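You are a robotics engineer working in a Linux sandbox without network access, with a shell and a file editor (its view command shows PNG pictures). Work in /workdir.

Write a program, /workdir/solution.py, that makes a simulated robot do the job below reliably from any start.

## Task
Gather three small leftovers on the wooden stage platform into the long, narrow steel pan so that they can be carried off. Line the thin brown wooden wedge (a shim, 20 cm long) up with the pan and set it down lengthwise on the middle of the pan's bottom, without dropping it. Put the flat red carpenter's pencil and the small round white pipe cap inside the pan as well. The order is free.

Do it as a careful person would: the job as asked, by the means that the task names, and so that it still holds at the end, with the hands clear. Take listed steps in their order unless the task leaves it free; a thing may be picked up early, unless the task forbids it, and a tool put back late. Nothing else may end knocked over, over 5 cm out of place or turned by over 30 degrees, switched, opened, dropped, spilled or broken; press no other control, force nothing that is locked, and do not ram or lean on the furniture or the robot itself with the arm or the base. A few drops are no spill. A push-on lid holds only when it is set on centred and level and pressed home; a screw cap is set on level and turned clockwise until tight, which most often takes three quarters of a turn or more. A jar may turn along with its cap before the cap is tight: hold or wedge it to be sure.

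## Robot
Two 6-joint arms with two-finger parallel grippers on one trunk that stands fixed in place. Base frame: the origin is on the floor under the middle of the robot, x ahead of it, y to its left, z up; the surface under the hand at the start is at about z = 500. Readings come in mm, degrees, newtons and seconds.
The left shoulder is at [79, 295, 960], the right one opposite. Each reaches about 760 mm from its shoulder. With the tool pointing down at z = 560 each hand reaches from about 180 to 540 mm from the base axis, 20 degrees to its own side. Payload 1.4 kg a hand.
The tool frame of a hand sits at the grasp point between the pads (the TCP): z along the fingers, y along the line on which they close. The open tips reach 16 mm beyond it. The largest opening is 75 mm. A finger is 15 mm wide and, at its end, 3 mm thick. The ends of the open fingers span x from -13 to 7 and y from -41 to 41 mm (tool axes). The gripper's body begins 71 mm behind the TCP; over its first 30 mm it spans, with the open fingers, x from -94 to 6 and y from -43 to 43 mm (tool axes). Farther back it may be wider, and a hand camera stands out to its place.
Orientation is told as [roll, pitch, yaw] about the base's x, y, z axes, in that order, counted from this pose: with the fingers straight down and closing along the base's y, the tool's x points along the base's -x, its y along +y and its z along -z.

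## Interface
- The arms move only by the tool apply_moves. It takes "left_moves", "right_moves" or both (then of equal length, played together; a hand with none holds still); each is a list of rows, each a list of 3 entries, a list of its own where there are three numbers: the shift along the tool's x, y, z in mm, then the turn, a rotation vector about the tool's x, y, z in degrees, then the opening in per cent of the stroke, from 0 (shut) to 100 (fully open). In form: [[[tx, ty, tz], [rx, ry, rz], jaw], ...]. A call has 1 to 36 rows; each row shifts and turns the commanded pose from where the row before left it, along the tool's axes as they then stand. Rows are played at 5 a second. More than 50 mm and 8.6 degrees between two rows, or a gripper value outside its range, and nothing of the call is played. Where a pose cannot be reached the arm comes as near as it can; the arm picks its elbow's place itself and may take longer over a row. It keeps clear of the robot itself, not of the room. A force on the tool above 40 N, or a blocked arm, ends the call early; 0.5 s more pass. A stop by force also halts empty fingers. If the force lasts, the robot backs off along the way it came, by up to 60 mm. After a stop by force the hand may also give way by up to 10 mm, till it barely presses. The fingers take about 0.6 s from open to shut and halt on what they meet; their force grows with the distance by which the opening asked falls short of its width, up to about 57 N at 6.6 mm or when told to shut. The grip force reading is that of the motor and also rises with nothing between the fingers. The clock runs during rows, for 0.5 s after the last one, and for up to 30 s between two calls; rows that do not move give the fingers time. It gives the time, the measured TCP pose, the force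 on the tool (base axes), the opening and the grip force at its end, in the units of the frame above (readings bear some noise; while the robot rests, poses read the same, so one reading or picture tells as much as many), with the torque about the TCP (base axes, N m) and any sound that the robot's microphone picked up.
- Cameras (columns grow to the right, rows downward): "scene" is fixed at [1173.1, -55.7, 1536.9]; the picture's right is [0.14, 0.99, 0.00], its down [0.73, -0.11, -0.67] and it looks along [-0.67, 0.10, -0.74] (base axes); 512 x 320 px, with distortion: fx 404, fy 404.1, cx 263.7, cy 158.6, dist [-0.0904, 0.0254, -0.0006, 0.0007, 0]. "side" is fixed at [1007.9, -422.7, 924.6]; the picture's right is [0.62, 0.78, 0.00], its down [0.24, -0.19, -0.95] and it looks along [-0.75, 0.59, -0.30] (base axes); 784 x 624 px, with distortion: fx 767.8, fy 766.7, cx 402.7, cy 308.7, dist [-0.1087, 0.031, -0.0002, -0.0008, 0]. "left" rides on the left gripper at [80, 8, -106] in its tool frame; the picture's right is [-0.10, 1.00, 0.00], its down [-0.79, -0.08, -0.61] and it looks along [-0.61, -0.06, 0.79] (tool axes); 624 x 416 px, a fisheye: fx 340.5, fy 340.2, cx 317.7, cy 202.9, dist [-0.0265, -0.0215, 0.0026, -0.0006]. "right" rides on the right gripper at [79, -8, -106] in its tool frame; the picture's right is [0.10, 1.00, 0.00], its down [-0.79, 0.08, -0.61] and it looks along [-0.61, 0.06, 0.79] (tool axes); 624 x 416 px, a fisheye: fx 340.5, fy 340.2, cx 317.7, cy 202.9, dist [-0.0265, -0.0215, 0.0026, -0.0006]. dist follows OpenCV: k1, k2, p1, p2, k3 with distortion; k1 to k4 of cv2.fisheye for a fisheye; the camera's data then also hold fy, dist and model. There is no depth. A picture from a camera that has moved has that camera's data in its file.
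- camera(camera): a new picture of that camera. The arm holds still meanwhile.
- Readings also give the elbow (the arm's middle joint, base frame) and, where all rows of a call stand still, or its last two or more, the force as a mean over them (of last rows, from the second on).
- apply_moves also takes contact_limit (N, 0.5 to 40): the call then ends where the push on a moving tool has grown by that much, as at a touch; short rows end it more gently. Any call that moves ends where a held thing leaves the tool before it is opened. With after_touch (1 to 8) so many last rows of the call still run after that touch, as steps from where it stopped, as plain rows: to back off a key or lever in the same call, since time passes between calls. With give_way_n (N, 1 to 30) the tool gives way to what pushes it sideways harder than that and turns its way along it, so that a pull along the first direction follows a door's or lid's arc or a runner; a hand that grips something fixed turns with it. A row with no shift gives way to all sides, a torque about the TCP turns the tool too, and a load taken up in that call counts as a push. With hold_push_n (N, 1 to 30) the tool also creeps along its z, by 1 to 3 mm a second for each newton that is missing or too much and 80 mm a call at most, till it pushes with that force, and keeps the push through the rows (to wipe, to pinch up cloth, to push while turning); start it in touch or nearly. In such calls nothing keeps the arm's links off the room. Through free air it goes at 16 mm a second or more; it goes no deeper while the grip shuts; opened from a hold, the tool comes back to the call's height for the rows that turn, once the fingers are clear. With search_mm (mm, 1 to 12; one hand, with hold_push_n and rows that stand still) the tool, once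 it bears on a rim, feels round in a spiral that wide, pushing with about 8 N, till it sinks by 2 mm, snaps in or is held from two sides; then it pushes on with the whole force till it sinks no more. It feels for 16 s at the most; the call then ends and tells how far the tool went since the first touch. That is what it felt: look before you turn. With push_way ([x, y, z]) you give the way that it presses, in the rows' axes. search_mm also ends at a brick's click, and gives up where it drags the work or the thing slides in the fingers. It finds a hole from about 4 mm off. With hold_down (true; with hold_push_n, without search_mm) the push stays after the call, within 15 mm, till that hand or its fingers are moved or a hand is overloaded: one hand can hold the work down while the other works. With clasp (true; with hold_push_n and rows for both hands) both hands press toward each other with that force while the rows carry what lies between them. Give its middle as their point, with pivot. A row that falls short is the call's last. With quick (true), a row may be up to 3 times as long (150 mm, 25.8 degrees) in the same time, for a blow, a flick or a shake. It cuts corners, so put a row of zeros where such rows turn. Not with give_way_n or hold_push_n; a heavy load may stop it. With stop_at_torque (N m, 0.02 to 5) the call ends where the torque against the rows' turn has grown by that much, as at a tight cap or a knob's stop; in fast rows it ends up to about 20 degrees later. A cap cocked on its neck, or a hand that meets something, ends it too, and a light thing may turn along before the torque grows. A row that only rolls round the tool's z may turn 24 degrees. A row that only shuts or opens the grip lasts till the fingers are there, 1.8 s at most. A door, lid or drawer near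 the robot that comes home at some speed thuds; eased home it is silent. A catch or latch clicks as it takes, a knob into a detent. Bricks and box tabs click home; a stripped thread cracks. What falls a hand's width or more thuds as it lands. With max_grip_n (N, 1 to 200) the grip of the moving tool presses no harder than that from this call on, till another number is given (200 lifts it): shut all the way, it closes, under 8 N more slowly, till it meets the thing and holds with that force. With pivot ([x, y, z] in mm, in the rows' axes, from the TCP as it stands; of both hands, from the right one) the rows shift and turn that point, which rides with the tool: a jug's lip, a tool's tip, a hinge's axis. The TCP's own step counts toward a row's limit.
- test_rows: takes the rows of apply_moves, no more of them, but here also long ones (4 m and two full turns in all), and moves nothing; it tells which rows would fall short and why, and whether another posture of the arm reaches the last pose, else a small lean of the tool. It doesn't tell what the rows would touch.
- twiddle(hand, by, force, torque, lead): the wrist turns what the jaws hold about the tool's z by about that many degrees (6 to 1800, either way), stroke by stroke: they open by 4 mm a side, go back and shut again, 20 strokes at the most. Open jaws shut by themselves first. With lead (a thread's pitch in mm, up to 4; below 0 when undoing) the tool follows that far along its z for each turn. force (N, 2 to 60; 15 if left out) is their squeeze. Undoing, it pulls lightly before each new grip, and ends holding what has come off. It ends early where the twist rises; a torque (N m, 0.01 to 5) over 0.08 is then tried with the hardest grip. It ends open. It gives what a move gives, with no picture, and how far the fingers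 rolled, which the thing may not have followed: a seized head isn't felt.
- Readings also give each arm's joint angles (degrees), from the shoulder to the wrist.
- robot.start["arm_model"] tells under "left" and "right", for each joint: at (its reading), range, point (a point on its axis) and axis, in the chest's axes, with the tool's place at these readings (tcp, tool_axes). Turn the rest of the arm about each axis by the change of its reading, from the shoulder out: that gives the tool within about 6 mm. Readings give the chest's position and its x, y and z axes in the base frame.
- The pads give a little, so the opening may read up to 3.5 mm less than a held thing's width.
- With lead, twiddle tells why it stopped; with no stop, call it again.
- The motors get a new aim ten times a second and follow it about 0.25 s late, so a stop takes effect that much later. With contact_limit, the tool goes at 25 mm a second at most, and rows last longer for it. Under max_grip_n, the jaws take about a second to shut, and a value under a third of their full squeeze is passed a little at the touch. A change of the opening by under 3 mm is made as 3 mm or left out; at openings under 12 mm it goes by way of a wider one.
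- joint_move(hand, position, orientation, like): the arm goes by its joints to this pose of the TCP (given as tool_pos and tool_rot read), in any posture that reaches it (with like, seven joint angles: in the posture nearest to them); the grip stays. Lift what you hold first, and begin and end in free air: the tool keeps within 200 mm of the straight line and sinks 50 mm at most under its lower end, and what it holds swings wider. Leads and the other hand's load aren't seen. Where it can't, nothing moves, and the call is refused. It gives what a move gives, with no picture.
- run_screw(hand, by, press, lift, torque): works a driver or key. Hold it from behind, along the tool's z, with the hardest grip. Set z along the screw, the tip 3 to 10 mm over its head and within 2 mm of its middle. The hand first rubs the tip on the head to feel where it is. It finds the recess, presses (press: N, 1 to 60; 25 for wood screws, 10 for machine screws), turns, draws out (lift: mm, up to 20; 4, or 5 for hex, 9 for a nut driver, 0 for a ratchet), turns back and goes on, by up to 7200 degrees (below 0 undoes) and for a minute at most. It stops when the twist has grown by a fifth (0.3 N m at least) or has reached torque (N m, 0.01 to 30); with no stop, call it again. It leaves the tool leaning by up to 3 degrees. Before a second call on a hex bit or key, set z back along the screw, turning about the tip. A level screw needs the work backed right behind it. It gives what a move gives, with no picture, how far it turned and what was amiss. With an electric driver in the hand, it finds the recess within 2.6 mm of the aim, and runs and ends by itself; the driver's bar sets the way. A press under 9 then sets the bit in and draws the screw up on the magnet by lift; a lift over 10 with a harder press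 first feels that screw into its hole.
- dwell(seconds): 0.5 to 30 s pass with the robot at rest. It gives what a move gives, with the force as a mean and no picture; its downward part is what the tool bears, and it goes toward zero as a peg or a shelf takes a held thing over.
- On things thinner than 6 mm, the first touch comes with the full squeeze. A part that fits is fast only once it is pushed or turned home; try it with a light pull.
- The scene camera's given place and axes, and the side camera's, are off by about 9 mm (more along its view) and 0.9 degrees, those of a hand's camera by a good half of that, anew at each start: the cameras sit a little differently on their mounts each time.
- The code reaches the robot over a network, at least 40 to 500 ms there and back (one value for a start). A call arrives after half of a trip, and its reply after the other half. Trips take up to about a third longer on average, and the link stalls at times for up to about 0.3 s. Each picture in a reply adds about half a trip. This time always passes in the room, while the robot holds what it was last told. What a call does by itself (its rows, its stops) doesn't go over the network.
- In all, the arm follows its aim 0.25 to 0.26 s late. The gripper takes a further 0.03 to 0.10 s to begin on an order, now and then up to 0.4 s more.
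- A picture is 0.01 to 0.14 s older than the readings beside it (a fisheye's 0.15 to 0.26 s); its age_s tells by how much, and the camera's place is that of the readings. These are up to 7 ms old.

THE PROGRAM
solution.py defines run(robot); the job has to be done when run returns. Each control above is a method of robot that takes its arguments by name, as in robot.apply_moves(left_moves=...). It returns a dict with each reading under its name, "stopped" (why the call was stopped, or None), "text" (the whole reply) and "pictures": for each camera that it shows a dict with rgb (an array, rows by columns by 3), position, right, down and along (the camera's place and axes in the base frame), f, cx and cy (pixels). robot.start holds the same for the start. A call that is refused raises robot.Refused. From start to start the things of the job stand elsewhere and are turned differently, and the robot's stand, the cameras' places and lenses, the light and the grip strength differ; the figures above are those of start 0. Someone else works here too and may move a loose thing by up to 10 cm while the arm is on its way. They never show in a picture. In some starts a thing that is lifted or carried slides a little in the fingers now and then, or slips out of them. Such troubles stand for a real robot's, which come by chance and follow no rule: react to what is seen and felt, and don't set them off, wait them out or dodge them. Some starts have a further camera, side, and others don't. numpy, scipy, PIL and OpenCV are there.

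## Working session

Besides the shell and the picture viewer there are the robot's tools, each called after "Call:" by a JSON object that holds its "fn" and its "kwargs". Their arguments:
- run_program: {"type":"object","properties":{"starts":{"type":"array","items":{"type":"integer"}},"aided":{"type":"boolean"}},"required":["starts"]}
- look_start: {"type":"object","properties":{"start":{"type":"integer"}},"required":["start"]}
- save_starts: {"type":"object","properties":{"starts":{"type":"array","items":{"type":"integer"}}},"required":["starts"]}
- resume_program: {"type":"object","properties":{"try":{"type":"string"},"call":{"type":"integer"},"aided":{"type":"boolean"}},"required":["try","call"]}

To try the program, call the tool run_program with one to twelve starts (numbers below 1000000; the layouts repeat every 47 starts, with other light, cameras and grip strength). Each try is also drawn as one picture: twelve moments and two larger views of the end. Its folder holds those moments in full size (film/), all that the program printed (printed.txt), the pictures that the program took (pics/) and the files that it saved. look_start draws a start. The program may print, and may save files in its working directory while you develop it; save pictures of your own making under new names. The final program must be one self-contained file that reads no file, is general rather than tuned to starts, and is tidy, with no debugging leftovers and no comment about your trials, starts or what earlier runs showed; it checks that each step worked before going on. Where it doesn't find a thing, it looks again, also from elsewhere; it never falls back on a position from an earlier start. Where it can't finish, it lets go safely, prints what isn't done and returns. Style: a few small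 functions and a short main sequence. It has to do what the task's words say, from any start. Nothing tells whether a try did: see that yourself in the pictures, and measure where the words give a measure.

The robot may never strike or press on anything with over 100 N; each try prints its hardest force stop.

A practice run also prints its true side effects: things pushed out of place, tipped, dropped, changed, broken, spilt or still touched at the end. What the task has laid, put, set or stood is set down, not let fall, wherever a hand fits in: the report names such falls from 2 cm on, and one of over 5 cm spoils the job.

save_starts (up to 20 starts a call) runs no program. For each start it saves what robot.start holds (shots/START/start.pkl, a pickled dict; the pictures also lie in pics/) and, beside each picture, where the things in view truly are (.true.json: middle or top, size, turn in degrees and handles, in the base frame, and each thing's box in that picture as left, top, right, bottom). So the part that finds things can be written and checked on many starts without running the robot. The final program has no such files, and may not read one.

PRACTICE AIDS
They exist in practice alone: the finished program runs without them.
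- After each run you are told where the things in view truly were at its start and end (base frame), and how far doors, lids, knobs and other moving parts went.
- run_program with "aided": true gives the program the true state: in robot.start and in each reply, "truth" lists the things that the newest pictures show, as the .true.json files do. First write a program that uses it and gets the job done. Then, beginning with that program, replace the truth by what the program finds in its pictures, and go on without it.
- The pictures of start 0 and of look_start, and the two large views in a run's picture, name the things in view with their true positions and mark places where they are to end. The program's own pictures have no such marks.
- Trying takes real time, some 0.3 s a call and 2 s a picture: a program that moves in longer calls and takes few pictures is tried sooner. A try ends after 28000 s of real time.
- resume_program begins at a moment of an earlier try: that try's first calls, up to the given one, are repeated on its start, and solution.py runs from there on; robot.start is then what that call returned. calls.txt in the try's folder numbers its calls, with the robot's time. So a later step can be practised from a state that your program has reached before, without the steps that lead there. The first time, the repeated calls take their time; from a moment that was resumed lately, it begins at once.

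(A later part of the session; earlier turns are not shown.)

Call:
{"fn": "run_program", "kwargs": {"starts": [16,22,25,33,4,21], "aided": true}}

```text
start 16: the program ran to its end; ended at 457 s after 230 calls; force stops 0; side effects: none; picture: runs/015_start16/film.png
truly, at the start (base frame, mm): cedar shim middle [497.0, 23.0, 504.0], turned 3.0 degrees; mud pan top [420.0, 119.0, 504.0], turned 180.0 degrees; carpenter pencil middle [367.0, -187.0, 504.0], turned -30.0 degrees; mud pan middle [420.0, 119.0, 539.0], turned 180.0 degrees; pipe cap middle [654.0, -14.0, 518.0], turned 109.0 degrees; drink cup lid middle [400.0, 300.0, 663.0], turned 160.0 degrees; iced drink cup middle [400.0, 300.0, 580.0], turned 160.0 degrees
truly, at the end (base frame, mm): cedar shim middle [421.0, 142.0, 508.0], turned 8.0 degrees; mud pan top [414.0, 141.0, 504.0], turned -172.0 degrees; carpenter pencil middle [365.0, 138.0, 511.0], turned -172.0 degrees; mud pan middle [414.0, 141.0, 539.0], turned -172.0 degrees; pipe cap middle [482.0, 157.0, 530.0], turned -93.0 degrees; drink cup lid middle [400.0, 300.0, 663.0], turned 160.0 degrees; iced drink cup middle [400.0, 300.0, 580.0], turned 160.0 degrees; nail box middle [410.0, 500.0, 535.0], turned -163.0 degrees
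truly, parts that move: battery lamp power button slides from 0 (shut) to 4 (open) mm: -0 at the start, -0 to -0 on the way, -0 at the end; battery lamp battery latch turns from 0 (shut) to 50 (open) degrees: 0 at the start, 0 to 0 on the way, 0 at the end
set_down: the arm fell short
not done: []
END calls 230 real 784 cpu 59 shim seen [-54.3  -5.2] 1.8 true [-7.1 -0.   8. ] 0.0

start 22: the program ran to its end; ended at 388 s after 215 calls; force stops 0; side effects: none; picture: runs/015_start22/film.png
truly, at the start (base frame, mm): cedar shim middle [454.0, 40.0, 504.0], turned -129.0 degrees; mud pan top [476.0, 220.0, 504.0], turned 179.0 degrees; carpenter pencil middle [477.0, -160.0, 504.0], turned 167.0 degrees; mud pan middle [476.0, 220.0, 539.0], turned 179.0 degrees; pipe cap middle [667.0, -14.0, 518.0], turned 87.0 degrees; drink cup lid middle [450.0, 350.0, 663.0], turned 160.0 degrees; iced drink cup middle [450.0, 350.0, 580.0], turned 160.0 degrees
truly, at the end (base frame, mm): cedar shim middle [481.0, 218.0, 508.0], turned 178.0 degrees; mud pan top [476.0, 220.0, 504.0], turned 179.0 degrees; carpenter pencil middle [505.0, 220.0, 512.0], turned 179.0 degrees; mud pan middle [476.0, 220.0, 539.0], turned 179.0 degrees; pipe cap middle [389.0, 224.0, 531.0], turned -141.0 degrees; drink cup lid middle [450.0, 350.0, 663.0], turned 160.0 degrees; iced drink cup middle [450.0, 350.0, 580.0], turned 160.0 degrees; nail box middle [460.0, 550.0, 535.0], turned -163.0 degrees
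not done: []
END calls 215 real 657 cpu 54 shim seen [44.1 -4.4] -1.5 true [-5.   1.9  8. ] -1.0

start 25: the program ran to its end; ended at 469 s after 242 calls; force stops 0; side effects: none; picture: runs/015_start25/film.png
truly, at the start (base frame, mm): cedar shim middle [477.0, 104.0, 504.0], turned 22.0 degrees; mud pan top [530.0, 230.0, 504.0], turned 180.0 degrees; carpenter pencil middle [487.0, -22.0, 504.0], turned 16.0 degrees; mud pan middle [530.0, 230.0, 539.0], turned 180.0 degrees; pipe cap middle [674.0, 66.0, 518.0], turned -118.0 degrees; drink cup lid middle [450.0, 400.0, 663.0], turned 160.0 degrees; iced drink cup middle [450.0, 400.0, 580.0], turned 160.0 degrees; nail box middle [460.0, 600.0, 535.0], turned -163.0 degrees
truly, at the end (base frame, mm): cedar shim middle [533.0, 229.0, 508.0], turned 1.0 degrees; mud pan top [530.0, 230.0, 504.0], turned 180.0 degrees; carpenter pencil middle [573.0, 229.0, 515.0], turned -179.0 degrees; mud pan middle [530.0, 230.0, 539.0], turned 180.0 degrees; pipe cap middle [448.0, 226.0, 525.0], turned -75.0 degrees; drink cup lid middle [450.0, 400.0, 663.0], turned 160.0 degrees; iced drink cup middle [450.0, 400.0, 580.0], turned 160.0 degrees; nail box middle [460.0, 600.0, 535.0], turned -163.0 degrees
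bring: the arm fell short
bring: the arm fell short
bring: the arm fell short
not done: []
END calls 242 real 769 cpu 78 shim seen [51.1 -0. ] 0.9 true [-3.  1.  8.] 1.0

start 33: the program ran to its end; ended at 560 s after 272 calls; force stops 0; side effects: none; picture: runs/015_start33/film.png
truly, at the start (base frame, mm): cedar shim middle [570.0, 1.0, 504.0], turned -78.0 degrees; mud pan top [530.0, 180.0, 504.0], turned 180.0 degrees; carpenter pencil middle [418.0, -59.0, 504.0], turned 163.0 degrees; mud pan middle [530.0, 180.0, 539.0], turned 180.0 degrees; pipe cap middle [674.0, 27.0, 518.0], turned -127.0 degrees; drink cup lid middle [450.0, 350.0, 663.0], turned 160.0 degrees; iced drink cup middle [450.0, 350.0, 580.0], turned 160.0 degrees
truly, at the end (base frame, mm): cedar shim middle [538.0, -65.0, 504.0], turned -75.0 degrees; mud pan top [530.0, 181.0, 504.0], turned -180.0 degrees; carpenter pencil middle [583.0, 182.0, 508.0], turned 0.0 degrees; mud pan middle [530.0, 181.0, 539.0], turned -180.0 degrees; pipe cap middle [441.0, 184.0, 522.0], turned -97.0 degrees; drink cup lid middle [450.0, 350.0, 663.0], turned 160.0 degrees; iced drink cup middle [450.0, 350.0, 580.0], turned 160.0 degrees; nail box middle [460.0, 550.0, 535.0], turned -163.0 degrees
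bring: the shim is not where it was
bring: the hand is held up
bring: the shim is out of reach
bring: the shim is out of reach
bring: the arm fell short
not done: ['shim']
END calls 272 real 903 cpu 84 None

start 4: the program ran to its end; ended at 348 s after 188 calls; force stops 0; side effects: none; picture: runs/015_start4/film.png
truly, at the start (base frame, mm): cedar shim middle [445.0, 28.0, 504.0], turned -177.0 degrees; mud pan top [459.0, 155.0, 504.0], turned -10.0 degrees; carpenter pencil middle [383.0, -144.0, 504.0], turned 75.0 degrees; mud pan middle [459.0, 155.0, 539.0], turned -10.0 degrees; pipe cap middle [499.0, -85.0, 518.0], turned 90.0 degrees; drink cup lid middle [450.0, 350.0, 663.0], turned 160.0 degrees; iced drink cup middle [450.0, 350.0, 580.0], turned 160.0 degrees; baseboard offcut middle [730.0, 200.0, 506.0], turned 177.0 degrees
truly, at the end (base frame, mm): cedar shim middle [465.0, 155.0, 508.0], turned 170.0 degrees; mud pan top [459.0, 155.0, 504.0], turned -10.0 degrees; carpenter pencil middle [429.0, 160.0, 514.0], turned -9.0 degrees; mud pan middle [459.0, 155.0, 539.0], turned -10.0 degrees; pipe cap middle [539.0, 142.0, 525.0], turned 25.0 degrees; drink cup lid middle [450.0, 350.0, 663.0], turned 160.0 degrees; iced drink cup middle [450.0, 350.0, 580.0], turned 160.0 degrees; nail box middle [460.0, 550.0, 535.0], turned -163.0 degrees
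bring: the pencil is not where it was
not done: []
END calls 188 real 562 cpu 50 shim seen [-43.7   1. ] -0.5 true [5.9 1.  8. ] 0.0

start 21: the program ran to its end; ended at 252 s after 138 calls; force stops 0; side effects: none; picture: runs/015_start21/film.png
truly, at the start (base frame, mm): cedar shim middle [441.0, 30.0, 504.0], turned 13.0 degrees; mud pan top [515.0, 235.0, 504.0], turned 3.0 degrees; carpenter pencil middle [449.0, -115.0, 504.0], turned -50.0 degrees; mud pan middle [515.0, 235.0, 539.0], turned 3.0 degrees; pipe cap middle [629.0, 15.0, 518.0], turned 6.0 degrees; drink cup lid middle [450.0, 400.0, 663.0], turned 160.0 degrees; iced drink cup middle [450.0, 400.0, 580.0], turned 160.0 degrees
truly, at the end (base frame, mm): cedar shim middle [516.0, 236.0, 508.0], turned 2.0 degrees; mud pan top [515.0, 235.0, 504.0], turned 3.0 degrees; carpenter pencil middle [570.0, 241.0, 515.0], turned 3.0 degrees; mud pan middle [515.0, 235.0, 539.0], turned 3.0 degrees; pipe cap middle [431.0, 229.0, 525.0], turned 62.0 degrees; drink cup lid middle [450.0, 400.0, 663.0], turned 160.0 degrees; iced drink cup middle [450.0, 400.0, 580.0], turned 160.0 degrees; nail box middle [460.0, 600.0, 535.0], turned -163.0 degrees
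not done: []
END calls 138 real 407 cpu 34 shim seen [48.   0.6] -0.7 true [1.1 0.9 8. ] -1.0
```

```bash
cd /workdir; cat dev/main.py
```

```text
"""Gathers the shim, the pipe cap and the pencil into the steel pan.

Places are given in the platform's frame: the origin is the top of its near right corner, the axes are the base's.
The plank seams in each picture tell where the hand truly is, and things are found by their outlines. The left hand
fills the pan; what it can't take directly is first laid on a free spot nearer to it.
"""
from collections import Counter
from functools import reduce
from itertools import pairwise, product

import cv2
import numpy as np
from numpy.linalg import inv, norm
from scipy import ndimage
from scipy.spatial.transform import Rotation

PLATFORM_Z, SEAMS, SEAM_WIDTH = 500.0, 140.5 + 143.75 * np.arange(4), 3.0
PAN_FLOOR, PAN_RIM = 4.0, 78.0
STROKE, GRIP_N, TRAVEL_Z, SWEEP_GAP, COST_LIMIT = 75.0, 25, 110.0, 10, 100
X, Y, Z = np.eye(3)
DOWN = np.diag([-1., 1, -1, 1])
BRIGHT, WARM, RED, BLUE = np.array([[.33, .33, .33], [1, 0, -1], [1, -1, 0], [0, 0, 1]])
FINGER_BACK = np.array([[5, .3, 15.7], [7, 2.1, 11.5], [7, 3.7, 0], [7, 6.5, -13], [7, 16, -34], [6.5, 22, -52]])
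FINGER_FRONT = np.array([[5, .3, 15.7], [-8, 0, 15], [-14, 0, 5], [-26, .7, -8], [-40, 1.5, -24]])
HAND_CORNERS = np.array([[80, 0, -106], [-90, 40, -90], [-90, -40, -90], [-44, 0, -240]])
CAMERA_UNDERSIDE = np.array([[x, y, z] for x, z in ((50, -104), (90, -103), (103, -121)) for y in (-20, 20)])
LOOKOUTS = {"right": [(45, 130, 340, 0, 8, 0)], "left": [(120, 390, 340, 0, 12, -90), (50, 400, 340, 0, 9, 0)]}


class Trouble(Exception):
    """A step didn't work; the job looks again and goes on from what it sees."""


# Geometry

def frame(place=(0, 0, 0), turn=(0, 0, 0)):
    """A pose from a place and a rotation vector in degrees."""
    pose = np.eye(4)
    pose[:3, :3] = Rotation.from_rotvec(turn, degrees=True).as_matrix()
    pose[:3, 3] = place
    return pose


def lying(x, y, z, yaw):
    return frame((x, y, z), yaw * Z)


def tool_at(numbers):
    """A tool pose from x, y, z, roll, pitch and yaw."""
    return frame(numbers[:3], Rotation.from_euler("xyz", numbers[3:], degrees=True).as_rotvec(degrees=True)) @ DOWN


def numbers_of(tool):
    return np.r_[tool[:3, 3], Rotation.from_matrix((tool @ DOWN)[:3, :3]).as_euler("xyz", degrees=True)]


def path(poses, pace):
    """The tool poses with others between them, so that no step is longer than pace mm or 8 degrees."""
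    out = poses[:1]
    for a, b in pairwise(map(numbers_of, poses)):
        count = int(max(norm(b[:3] - a[:3]) / pace, np.sum(abs(b[3:] - a[3:])) / 8)) + 1
        out += map(tool_at, np.linspace(a, b, count + 1)[1:])
    return out


def turn_of(pose):
    return Rotation.from_matrix(pose[:3, :3]).as_rotvec(degrees=True)


def raised(pose, height):
    return frame(height * Z) @ pose


def carry(pose, points):
    """The points as moved by a pose, or by each of an array of poses."""
    return np.asarray(points, float) @ np.swapaxes(pose[..., :3, :3], -1, -2) + pose[..., None, :3, 3]


def unit(v):
    return v / (norm(v, axis=-1, keepdims=True) + 1e-12)


def oblong(length, width, z):
    return np.array([[-1, -1, 1], [1, -1, 1], [1, 1, 1], [-1, 1, 1]]) * [length / 2, width / 2, z]


def circle(radius, z):
    angle = np.radians(np.arange(0, 360, 30))
    return np.c_[radius * np.cos(angle), radius * np.sin(angle), np.full(len(angle), z)]


def sides(ring):
    return list(zip(ring, np.roll(ring, -1, 0)))


def silhouette(corners, eye):
    shadow = (corners[:, :2] - eye[:2]) / np.maximum(eye[2] - corners[:, 2:], 1)
    return corners[cv2.convexHull(np.float32(shadow), returnPoints=False)[:, 0]]


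def dotted(lines, step):
    return np.concatenate([np.linspace(a, b, int(norm(b - a) / step) + 2)[1:] for a, b in lines])


# Outlines: each sample is a point, the step along the edge, a point on its inner side, and the tint that is
# stronger there (weights of log red, green and blue).

def stroke(a, b, inside, tint, step):
    a, b = np.asarray(a, float), np.asarray(b, float)
    n = max(1, round(norm(b - a) / step))
    points = a + np.outer((np.arange(n) + .5) / n, b - a)
    return np.stack(np.broadcast_arrays(points, (b - a) / n, np.asarray(inside, float), tint), 1)


def moved(pose, outline):
    out = outline.copy()
    out[:, [0, 2]] = carry(pose, outline[:, [0, 2]])
    out[:, 1] = outline[:, 1] @ pose[:3, :3].T
    return out


def platform_outline():
    parts = [stroke((0, 0, 0), 900 * Y, X, BRIGHT, 12), stroke((0, 0, 0), 700 * X, Y, BRIGHT, 12)]
    for seam, wood in product(SEAMS, (-1, 1)):
        x = seam + wood * SEAM_WIDTH / 2
        parts.append(stroke((x, 0, 0), (x, 900, 0), (x + wood, 0, 0), BRIGHT, 12))
    return np.concatenate(parts)


def finger_outline(opening):
    one = np.concatenate([stroke(a, b, (3, 2, -12), -BRIGHT, 3)
                          for line in (FINGER_BACK, FINGER_FRONT) for a, b in pairwise(line)])
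    one = moved(frame(Y * opening / 2), one)
    return np.r_[one, moved(np.diag([1., -1, 1, 1]), one)]


class Thing:
    """A convex thing, as level rings of corners. It is known by the outline of its top, in which a tint is stronger."""

    def __init__(self, name, rings, tint, noise, yaws):
        self.name, self.rings, self.tint, self.noise, self.yaws = name, rings, tint, noise, yaws
        self.corners = np.concatenate(rings)
        self.length, self.width, self.height = np.ptp(self.corners, axis=0)

    def outline(self, eye):
        ring = silhouette(np.concatenate(self.rings[1:]), eye)
        return np.concatenate([stroke(a, b, ring.mean(0), self.tint, 6) for a, b in sides(ring)])


PAN = Thing("pan", [oblong(274, 69, 0), oblong(308, 103, PAN_RIM)], -WARM - BRIGHT / 2, .12, range(-45, 46, 2))
SHIM = Thing("shim", [oblong(200, 34, 0), oblong(200, 34, 5)], WARM, .05, range(0, 180, 2))
PENCIL = Thing("pencil", [oblong(148, 14, 0), oblong(148, 14, 7.5)], RED / 2, .1, range(0, 180, 3))
CAP = Thing("cap", [circle(26, 0), circle(26, 29), circle(17, 36)], -WARM, .05, [0])
THINGS = [SHIM, CAP, PENCIL]
PLATFORM = platform_outline()


# Pictures

class View:
    """A picture with its lens and its camera's pose."""

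    def __init__(self, picture):
        axes = Rotation.from_matrix(np.array([picture[k] for k in ("right", "down", "along")]).T)
        self.pose = frame(picture["position"], axes.as_rotvec(degrees=True))
        self.focal = np.array([picture["f"], picture.get("fy", picture["f"])])
        self.centre = np.array([picture["cx"], picture["cy"]])
        self.dist = np.r_[picture.get("dist", []), np.zeros(5)]
        self.fisheye = picture.get("model") == "fisheye"
        self.log = np.log(picture["rgb"].astype(np.float32) + 12)

    def pixels(self, local, field=1.0):
        x, y, z = np.moveaxis(local, -1, 0)
        k, angle = self.dist, np.arctan2(np.hypot(x, y), z)
        if self.fisheye:
            gain = angle * np.polyval([k[3], k[2], k[1], k[0], 1], angle ** 2) / (np.hypot(x, y) + 1e-9)
        else:
            gain = np.polyval([k[4], k[1], k[0], 1], np.tan(angle) ** 2) / np.maximum(z, 1)
        return np.where(angle[..., None] < field, np.stack([x * gain, y * gain], -1) * self.focal + self.centre, -99)

    def colours(self, local):
        """Log colours at points of the camera's frame; NaN where the picture doesn't show them."""
        uv = np.float32(self.pixels(local)).reshape(len(local), -1, 2)
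        return cv2.remap(self.log, uv, None, cv2.INTER_LINEAR, borderValue=[np.nan] * 3).reshape(local.shape)

    def hide(self, ring):
        points = dotted(sides(ring), 8)
        border = np.int32(self.pixels(points[points[:, 2] > 0], np.pi))
        if len(border):
            mask = cv2.fillPoly(np.zeros(self.log.shape[:2], np.uint8), [border], 1)
            self.log[cv2.dilate(mask, np.ones((5, 5))) > 0] = np.nan

    def hide_walls(self, pan):
        for low, high in zip(*map(sides, PAN.rings)):
            self.hide(carry(inv(self.pose) @ pan, [*low, *high[::-1]]))

    def hide_hand(self, mount, opening):
        root = [[7, 25, -60], [7, 25, -85], [-70, 0, -85], [-70, 1.5, -60]]
        finger = np.r_[FINGER_BACK, root, FINGER_FRONT[::-1]] + Y * opening / 2
        body = np.array([[7, -50, -60], [7, 50, -60], [7, 62, -110], [7, -62, -110]])
        for part in (finger, finger * [1, -1, 1], body):
            self.hide(carry(inv(mount), part))


def edge_profiles(view, outline, reach):
    """How much like an edge (0 to 1) the picture is at each pixel offset across each sample."""
    point, along, inside, tint = np.moveaxis(outline, 1, 0)
    normal = unit(np.cross(point, along))
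    normal *= -np.sign(np.sum(normal * inside, 1, keepdims=True))
    pixel = normal * norm(point, axis=1, keepdims=True) / view.focal[0]
    offsets = np.arange(-reach, reach + .1, .5)
    grid = (point[:, None, None] + pixel[:, None, None] * offsets[:, None, None]
            + along[:, None, None] * np.array([[-.33], [0], [.33]]))
    value = np.einsum("nsac,nc->ns", view.colours(grid), tint) / 3
    fall = np.nan_to_num(-8 * ndimage.gaussian_filter1d(value, 1.6, axis=1, order=1, truncate=2.5)).clip(0)
    return normal, offsets, fall / (fall + .15), np.isfinite(value[:, len(offsets) // 2])


def fit(view, model, prior, cov, reaches, state):
    """Lays model(state), an outline in the camera's frame, on the picture's edges, searching each reach in turn.

    Returns the state, its covariance, and for each sample that the picture shows how strong an edge it lies on.
    """
    stiffness = inv(cov)
    for reach in reaches:
        normal, offsets, strength, shown = edge_profiles(view, model(state), reach + 2)
        jac = np.stack([np.sum(normal * unit(model(state + nudge)[:, 0]), 1) * view.focal[0] * 100
                        for nudge in np.eye(len(state)) / 100], 1)
        step, rows = np.zeros(len(state)), np.arange(len(jac))
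        for window in np.geomspace(reach, reach / 5, 7):
            near = np.exp(-.5 * ((offsets - (jac @ step)[:, None]) / (window + 1.5)) ** 2)
            best = np.argmax(strength * near, 1).clip(1, len(offsets) - 2)
            before, peak, after = (strength[rows, best + k] for k in (-1, 0, 1))
            target = offsets[best] + np.clip((before - after) / np.minimum(before - 2 * peak + after, -1e-6), -1, 1) / 4
            for _ in range(2):
                weight = (peak / (1 + ((target - jac @ step) / window) ** 2)) ** 2 / (2 * window)
                hessian = stiffness + jac.T @ (jac * weight[:, None])
                step = np.linalg.solve(hessian, jac.T @ (weight * target) + stiffness @ (prior - state))
        state = state + step
    return state, inv(hessian), (peak * (abs(target - jac @ step) < 2 * window))[shown]


def best_fit(view, model, prior, cov, reaches, caution):
    """The best of several fits that begin near the prior; caution is the price of straying from it."""
    starts = [prior, *np.random.default_rng(0).multivariate_normal(prior, cov, 7)]
    return max((fit(view, model, prior, cov, reaches, start) for start in starts),
               key=lambda found: found[2].sum() - caution * (found[0] - prior) @ inv(cov) @ (found[0] - prior))


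def overhead(view, low, high, z, tint, noise, cell):
    """On a level grid: the direction in which the tint falls (x, y), and 1 where the picture doesn't show the place."""
    axes = [np.arange(a, b, cell / 2) for a, b in zip(low, high)]
    grid = np.stack(np.meshgrid(*axes, [z], indexing="ij"), -1)[:, :, 0]
    value = cv2.GaussianBlur(np.float32(view.colours(carry(inv(view.pose), grid)) @ tint), (5, 5), 1.2)
    fall = -2 * np.stack(np.gradient(value[::2, ::2]), -1)
    direction = fall / (norm(fall, axis=-1, keepdims=True) + noise)
    return np.float32(np.dstack([np.nan_to_num(direction), np.isnan(fall.sum(-1))]))


def match(field, lines, cell):
    """For each grid place, how well every one of the lines (anticlockwise round the inside) lies on an edge, up to 1."""
    logs = []
    for a, b in lines:
        cells = np.round(dotted([(a, b)], cell)[:, :2] / cell).astype(int)
        first, last = np.minimum(cells.min(0), 0), np.maximum(cells.max(0), 0)
        kernel = np.zeros(last - first + 1, np.float32)
        np.add.at(kernel, tuple((cells - first).T), 1 / len(cells))
        outward = cv2.transform(field, (unit(np.cross(b - a, Z)) + .2 * Z)[None])
        logs.append(np.log(cv2.filter2D(outward, -1, kernel, anchor=(-first[::-1]).tolist()).clip(.05)))
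    return np.exp(np.average(logs, 0, [norm(b - a) ** .5 for a, b in lines]))


def find_corner(views):
    """The platform's near right corner in the base frame, to within a few centimetres."""
    low, cell = np.array([100, -500]), 6
    field = sum(overhead(view, low, (900, 500), PLATFORM_Z, WARM, .1, cell) for view in views)
    field = cv2.GaussianBlur(field * np.float32([1, 1, 0]), (0, 0), 2)
    score = match(field, [(400 * Y, 0 * Y), (0 * X, 350 * X)], cell)[:380 // cell, :480 // cell]
    return np.r_[low + cell * np.array(np.unravel_index(score.argmax(), score.shape)), PLATFORM_Z]


def refine(thing, view, pose):
    """The pose fitted to the thing's outline in the picture, and how well that outline lies on edges, up to 1."""
    seen = inv(view.pose) @ pose
    outline = thing.outline(inv(seen)[:3, 3])
    (x, y, yaw), _, edges = best_fit(view, lambda s: moved(seen @ lying(s[0], s[1], 0, s[2]), outline),
                                     np.zeros(3), np.diag([8, 8, 2]) ** 2, (24, 12, 8), .3)
    return pose @ lying(x, y, 0, yaw), edges.sum() / max(len(edges), len(outline) / 3)


def find(thing, views):
    """The pose on the platform in which the views together show the thing best, and a score up to 1."""
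    cell = 4 if thing is PAN else 2.5
    margin = int(thing.length / 2 / cell + 8)
    fields = np.array([overhead(view, np.full(2, -margin * cell), np.array([440, 560]) + margin * cell,
                                thing.rings[1][0, 2], thing.tint, thing.noise, cell) for view in views])
    if thing is not PAN:
        fields[:, :margin + 1] = fields[:, :, :margin + 1] = Z
    hidden = fields[..., 2:]
    field = np.dstack([fields[..., :2].sum(0) / (1 - hidden).sum(0).clip(1), hidden.min(0)])
    scores = np.array([match(field, sides(carry(frame(turn=yaw * Z), thing.rings[1])), cell)
                       for yaw in thing.yaws])[:, margin:-margin, margin:-margin]
    k, i, j = np.unravel_index(scores.argmax(), scores.shape)
    return lying(i * cell, j * cell, 0, thing.yaws[k]), scores.max()


def follow(thing, arm, scene, least):
    """Corrects the thing's pose by a picture from close by, in which a long thing's ends may be out of sight."""
    view = arm.look()
    if thing is not PAN:
        view.hide_walls(scene[PAN])
    pose, score = refine(thing, view, scene[thing])
    if score < least:
        raise Trouble(f"the {thing.name} is not where it was")
    scene[thing] = pose


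# Arms

class Arm:
    """An arm with an estimate of its six joint offsets and of the platform's corner, which each picture improves."""

    def __init__(self, robot, side, corner):
< truncated lines 325-381 >
...9))) @ self.aim if start is None else start
        poses = [frame(max(-self.room(pose), 0) * X) @ pose for pose in path([start, *targets], pace)[1:]]
        self.play([inv(a) @ b for a, b in pairwise(path([start, *poses, poses[-1]], 49))])

    def nudge(self, target, pace=8):
        """Moves by what the tool lacks to the target, so that it gets there although it trails its command."""
        self.travel(target, pace=pace, start=self.pose())

    def lower(self, target, feel):
        """Lowers the tool to the target or, with feel, from just above it till it bears lightly on what is there."""
        for height in (66, 48, 32, 18, 9 if feel else 0):
            if self.pose()[2, 3] > target[2, 3] + height + 4:
                self.nudge(raised(target, height))
                if norm(self.pose()[:3, 3] - raised(target, height)[:3, 3]) > 15:
                    raise Trouble("the hand is held up")
        if feel:
            self.play([np.eye(4)] * 10, hold_push_n=2, push_way=(-self.pose()[2, :3]).tolist())
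        if abs(self.pose()[2, 3] - target[2, 3]) > 13:
            raise Trouble("the hand has not come down as it should")

    def set_jaw(self, opening):
        self.jaw = min(opening, STROKE)
        self.play([np.eye(4)] * 4)

    def let_go(self):
        self.load = None
        self.set_jaw(self.opening() + 9)

    def rise(self):
        if self.pose()[2, 3] < TRAVEL_Z:
            self.travel(raised(self.pose(), TRAVEL_Z + 25 - self.pose()[2, 3]), pace=20)

    def park(self):
        if self.jaw == 0 and not self.load:
            self.let_go()
        self.rise()
        target = tool_at(np.r_[[280, 340 * self.outward, 850] - self.state[6:], 0, 0, 0])
        if norm(target[:3, 3] - self.pose()[:3, 3]) > 40:
            self.travel(target, pace=45)

    def look(self):
        """A picture of the hand's camera without the hand and its load, placed by the platform's edges and seams."""
        view = View(self.robot.camera(camera=self.side)["pictures"][self.side])
        if self.load:
            thing, grip = self.load
            seen = inv(grip @ self.mount)
            view.hide(carry(seen, silhouette(thing.corners, inv(seen)[:3, 3])))
        else:
            fingers = finger_outline(self.opening())
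            shift, self.mount_cov, _ = fit(view, lambda s: moved(inv(frame(s) @ self.mount), fingers),
                                           np.zeros(3), self.mount_cov + np.eye(3) / 10, (24, 10, 4), np.zeros(3))
            self.mount = frame(shift) @ self.mount
        view.hide_hand(self.mount, self.opening())
        self.state, self.cov, _ = best_fit(view, lambda s: moved(inv(self.pose(s) @ self.mount), PLATFORM),
                                           self.state, self.cov + np.diag([.5] * 6 + [0] * 3) ** 2, (24, 10, 4), 1.2)
        view.pose = self.pose() @ self.mount
        return view


# Planning

def in_pan(thing, scene):
    return thing in scene and all(abs((inv(scene[PAN]) @ scene[thing])[:2, 3]) < [PAN.length / 2 - 15, PAN.width / 2 - 10])


def grips(thing):
    """Tool poses in the thing's frame that pinch it across its width, and a cost for each."""
    shifts, cheap = (range(-15, 1, 5), 5) if thing is CAP else (range(-60, 61, 20), 20)
    poses, costs = [], []
    for tilt, shift, lean in product(range(-10, 60, 5), shifts, (0, -10, 10) if thing is PENCIL else [0]):
        pose = frame(shift * X, lean * X) @ frame(turn=-tilt * Y) @ DOWN @ frame(-8 * Z)
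        poses.append(raised(pose, (13 if thing is CAP else 0) - carry(pose, FINGER_FRONT)[:, 2].min()))
        costs.append((tilt / 25) ** 2 + (shift / cheap) ** 2 + (lean / 4) ** 2)
    return np.array(poses), np.array(costs)


def hand_points(opening):
    finger = dotted(sides(np.r_[FINGER_BACK, [[-94, 22, -49], [-58, 10, -40]], FINGER_FRONT[::-1]]), 9) + Y * opening / 2
    body = dotted(sides(oblong(100, 86, -71) - 44 * X), 20)
    return np.r_[finger, finger * [1, -1, 1], body, CAMERA_UNDERSIDE]


def clearance(points, scene, spared):
    """About how far each point is from the things; the pan's left side counts as a wall, for the cup stands there."""
    gaps = []
    for thing, pose in scene.items():
        if thing is not spared and not (thing is SHIM and in_pan(SHIM, scene)):
            x, y, z = np.moveaxis(carry(inv(pose), points), -1, 0)
            gap = np.hypot(x, y) - CAP.width / 2 if thing is CAP else np.maximum(abs(x) - thing.length / 2, abs(y) - thing.width / 2)
            if thing is PAN:
                gap = np.maximum(gap, -gap - 17 * (1 - z / PAN_RIM))
                gaps.append(np.maximum(85 - y, z - 170))
            gaps.append(np.maximum(gap, z - thing.height))
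    return np.min(gaps, 0)


def view_pose(tool):
    """From where the hand's camera sees what lies at this tool pose; also for an array of poses."""
    pose = tool.copy()
    pose[..., :3, 3] += 45 * unit(tool[..., :3, 0] * [1, 1, 0]) + TRAVEL_Z * (Z - tool[..., :3, 2] * [1, 1, 0])
    return pose


def holds(arms, thing, spots, grip_poses, scene):
    """Costs by arm, spot and grip for holding the thing there, and its best pose for each (it may be turned round)."""
    turns = np.array([frame(turn=yaw * Z) for yaw in range(0, 360, 10 if thing is CAP else 180)])
    poses = np.array(spots)[:, None] @ turns
    tools = poses[:, :, None] @ grip_poses
    costs = np.array([arm.strain(tools) + arm.strain(view_pose(tools)) / 2 for arm in arms])
    near = costs.min(0) < COST_LIMIT
    points = carry(tools[near], hand_points(thing.width + 8))
    gap = np.minimum(clearance(points, scene, thing).min(-1), points[:, -len(CAMERA_UNDERSIDE):, 2].min(-1) - 4)
    costs[:, near] += (np.clip(10 - gap, 0, None) / 2) ** 2 + (3 * gap.clip(None, 0)) ** 2
    return costs.min(2), poses[np.arange(len(spots))[:, None], costs.argmin(2)]


def goals(thing, scene):
    """The thing's places in the pan: the shim in the middle, the cap and the pencil on it, toward opposite ends."""
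    if thing is SHIM:
        return [raised(scene[PAN], PAN_FLOOR)]
    spots = [scene[PAN] @ frame((end * (84 if thing is CAP else 40), 0, PAN_FLOOR + 5)) for end in (-1, 1)]
    other = PENCIL if thing is CAP else CAP
    if in_pan(other, scene):
        return [max(spots, key=lambda spot: norm(spot[:2, 3] - scene[other][:2, 3]))]
    return [spot for spot in spots if spot[0, 3] > 35] or spots


def free_spots(thing, scene):
    """Poses on the platform in which the thing lies well clear of the others and of the edges."""
    spots = np.array([lying(x, y, 0, yaw) for x in range(60, 230, 40) for y in range(80, 330, 40)
                      for yaw in ([0] if thing is CAP else range(0, 180, 30))])
    points = carry(spots, dotted(sides(thing.rings[0]), 15))
    return list(spots[np.minimum(clearance(points, scene, thing), points[..., :2].min(-1) + 10).min(-1) > 25])


def stowings(arms, thing, grip_poses, scene):
    return holds(arms, thing, goals(thing, scene), grip_poses, scene)


def sweeps(arms, thing, grip_poses, scene):
    """As holds, for the strokes by which the thing's side can push the cap within reach, and the shift of each."""
    ways = [(lying(*scene[CAP][:3, 3], yaw), end, length)
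            for yaw, end, length in product(range(0, 360, 10), (-50, 50), (45, 70, 95))]
    starts = np.array([way @ frame((end, -CAP.width / 2 - thing.width / 2 - SWEEP_GAP, 15)) for way, end, _ in ways])
    shifts = np.array([frame(length * way[:3, 1]) for way, _, length in ways])
    cap_grips, cap_costs = grips(CAP)
    landing = (holds(arms, CAP, shifts @ scene[CAP], cap_grips, scene)[0] + cap_costs).min((0, 2))
    landing += (norm(shifts[:, :3, 3], axis=1) + shifts[:, 0, 3]) / 3
    landing[clearance(carry(shifts @ scene[CAP], CAP.rings[0]), scene, CAP).min(-1) < 15] = np.inf
    costs, poses = holds(arms, thing, starts, grip_poses, scene)
    return costs + holds(arms, thing, shifts @ starts, grip_poses, scene)[0] + landing[:, None], poses, shifts


def plan(arms, thing, scene, errand):
    """How to take the thing for the errand: the arm, the thing's pose as it is taken, the grip, and a list with the
    free spot where it has to be laid first, if any. None if there is no way."""
    spots = [scene[thing], *free_spots(thing, scene)]
    grip_poses, grip_costs = grips(thing)
    costs, poses = holds(arms, thing, spots, grip_poses, scene)
    final = errand(arms, thing, grip_poses, scene)[0].min(1, keepdims=True)
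    onward = (costs + final + grip_costs).min((0, 2), keepdims=True) + 8
    total = costs[:, :1] + grip_costs + np.concatenate([final, (costs + onward)[:, 1:]], 1)
    arm, spot, grip = np.unravel_index(total.argmin(), total.shape)
    if total.min() < COST_LIMIT:
        return arms[arm], poses[arm, 0, grip], grip_poses[grip], [spots[spot]] if spot else []


def best_spot(arm, spots, scene):
    """Of the spots, the pose in which the arm can best set its load down."""
    thing, grip = arm.load
    costs, poses = holds([arm], thing, spots, grip[None], scene)
    if costs.min() > COST_LIMIT:
        raise Trouble(f"the place for the {thing.name} is out of reach")
    return poses[0, costs.argmin(), 0]


# The job

def overview(arms, attempt):
    """Pictures from above the platform, from other places at each attempt; the hands end clear of it."""
    views, shift = [], frame([(0, 0, 0), (10, -40, 0), (0, 40, -20)][attempt % 3])
    for arm in arms:
        arm.park()
    for arm in arms:
        arm.jaw = 0 if arm.load else STROKE
        for lookout in LOOKOUTS[arm.side]:
            arm.travel(shift @ tool_at(lookout), pace=45)
            views.append(arm.look())
        arm.park()
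    return views


def locate(thing, views, least):
    pose, score = find(thing, views)
    return max((refine(thing, view, pose) for view in views), key=lambda seen: seen[1])[0] if score > least else None


def survey(arms, scene, things, attempt):
    """Notes where the pan and the things are. What was put in the pan may be hard to see there."""
    views = overview(arms, attempt)
    pan = locate(PAN, views[1:], .4)
    if pan is None:
        raise Trouble("the pan is not seen")
    stowed = {thing: pan @ inv(scene[PAN]) @ scene[thing] for thing in things if in_pan(thing, scene)}
    scene[PAN] = pan
    for view in views:
        view.hide_walls(pan)
    for thing in things:
        pose = locate(thing, views, .52 if thing in stowed else .4)
        scene[thing] = stowed.get(thing) if pose is None else pose
        if scene[thing] is None:
            del scene[thing]
        elif pose is not None and in_pan(thing, scene):
            scene[thing] = raised(pose, PAN_FLOOR)


def pick(arm, thing, grip, scene, least):
    arm.jaw = thing.width + (14 if thing is SHIM else 20)
    arm.travel(view_pose(scene[thing] @ grip))
    follow(thing, arm, scene, least)
    arm.travel(raised(scene[thing] @ grip, TRAVEL_Z), raised(scene[thing] @ grip, 80), pace=25)
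    arm.lower(raised(scene[thing] @ grip, 40), feel=False)
    follow(thing, arm, scene, least)
    arm.lower(scene[thing] @ grip, feel=thing is not CAP)
    arm.set_jaw(0)
    if not 3 < arm.opening() < thing.width + 6:
        raise Trouble(f"the fingers missed the {thing.name}")
    arm.load = thing, frame((inv(scene[thing]) @ arm.pose() - grip)[0, 3] * X) @ grip


def set_down(arm, spots, scene, least):
    """Sets the load down on one of the spots or, without any, in the pan."""
    thing, grip = arm.load
    pan, target = scene[PAN], best_spot(arm, spots or goals(thing, scene), scene)
    arm.rise()
    arm.travel(raised(target @ grip, TRAVEL_Z + 5), pace=30)
    if spots:
        arm.look()
    else:
        follow(PAN, arm, scene, least)
        target = scene[PAN] @ inv(pan) @ target
    arm.travel(raised(target @ grip, 85), pace=15)
    arm.lower(target @ grip, feel=True)
    arm.let_go()
    scene[thing] = target


def sweep(arms, arm, scene):
    """Pushes the cap nearer with the side of the load."""
    thing, grip = arm.load
    costs, poses, shifts = sweeps(arms, thing, grip[None], scene)
    way = costs[arms.index(arm)].argmin()
    start, cap = poses[arms.index(arm), way, 0] @ grip, scene[CAP]
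    arm.rise()
    arm.travel(raised(start, TRAVEL_Z), raised(start, 80), pace=25)
    follow(CAP, arm, scene, .3)
    start = frame(scene[CAP][:3, 3] - cap[:3, 3]) @ start
    arm.lower(start, feel=False)
    scene[CAP] = shifts[way] @ scene[CAP]
    arm.nudge(frame(SWEEP_GAP * unit(shifts[way, :3, 3])) @ shifts[way] @ start, pace=6)


def worked(step, *arguments):
    try:
        step(*arguments)
    except Trouble as trouble:
        print(f"{step.__name__}: {trouble}")
        return False
    return True


def deliver(arms, arm, spots, scene):
    """Sets the load down as planned. If that fails it looks again, and in the end any free spot will do."""
    thing = arm.load[0]
    for attempt in range(5):
        if worked(set_down, arm, spots, scene, .25 if attempt else .35):
            return
        worked(survey, arms, scene, [], attempt)
        if not arm.load:
            break
        if spots or attempt:
            spots = free_spots(thing, scene)[attempt % 2::2]
    raise Trouble(f"the {thing.name} has not been set down")


def bring(arms, thing, scene, least):
    """Takes the thing into the pan or one stage nearer to it; a cap out of reach is pushed nearer with the pencil."""
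    if thing not in scene:
        raise Trouble(f"the {thing.name} is not seen")
    load, way = thing, plan(arms, thing, scene, stowings)
    if not way and thing is CAP and PENCIL in scene:
        load, way = PENCIL, plan(arms, PENCIL, scene, sweeps)
    if not way:
        raise Trouble(f"the {thing.name} is out of reach")
    arm, scene[load], grip, spots = way
    pick(arm, load, grip, scene, least)
    if load is not thing and not spots:
        worked(sweep, arms, arm, scene)
        spots = free_spots(load, scene)
    if arm.load:
        deliver(arms, arm, spots, scene)


def is_done(thing, scene):
    stowed = [other for other in THINGS if in_pan(other, scene)]
    if thing is not SHIM or stowed != [SHIM]:
        return thing in stowed
    miss = inv(scene[PAN]) @ scene[SHIM]
    return abs(miss[0, 3]) < 12 and abs(miss[1, 3]) < 8 and abs(miss[1, 0]) < np.sin(np.radians(4))


def run(robot):
    corner = find_corner([View(robot.start["pictures"][name]) for name in ("scene", "left", "right")])
    arms = [Arm(robot, side, corner) for side in ("right", "left")]
    scene, misses = {}, Counter()
    for _ in range(18):
        if not worked(survey, arms, scene, THINGS, misses.total()):
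            misses[PAN] += 1
            continue
        thing = next((thing for thing in THINGS if not is_done(thing, scene) and misses[thing] < 4), None)
        if thing is None or any(arm.load for arm in arms):
            break
        misses[thing] += not worked(bring, arms, thing, scene, .35 * .8 ** misses[thing])
    print("not done:", [thing.name for thing in THINGS if not is_done(thing, scene)])
```

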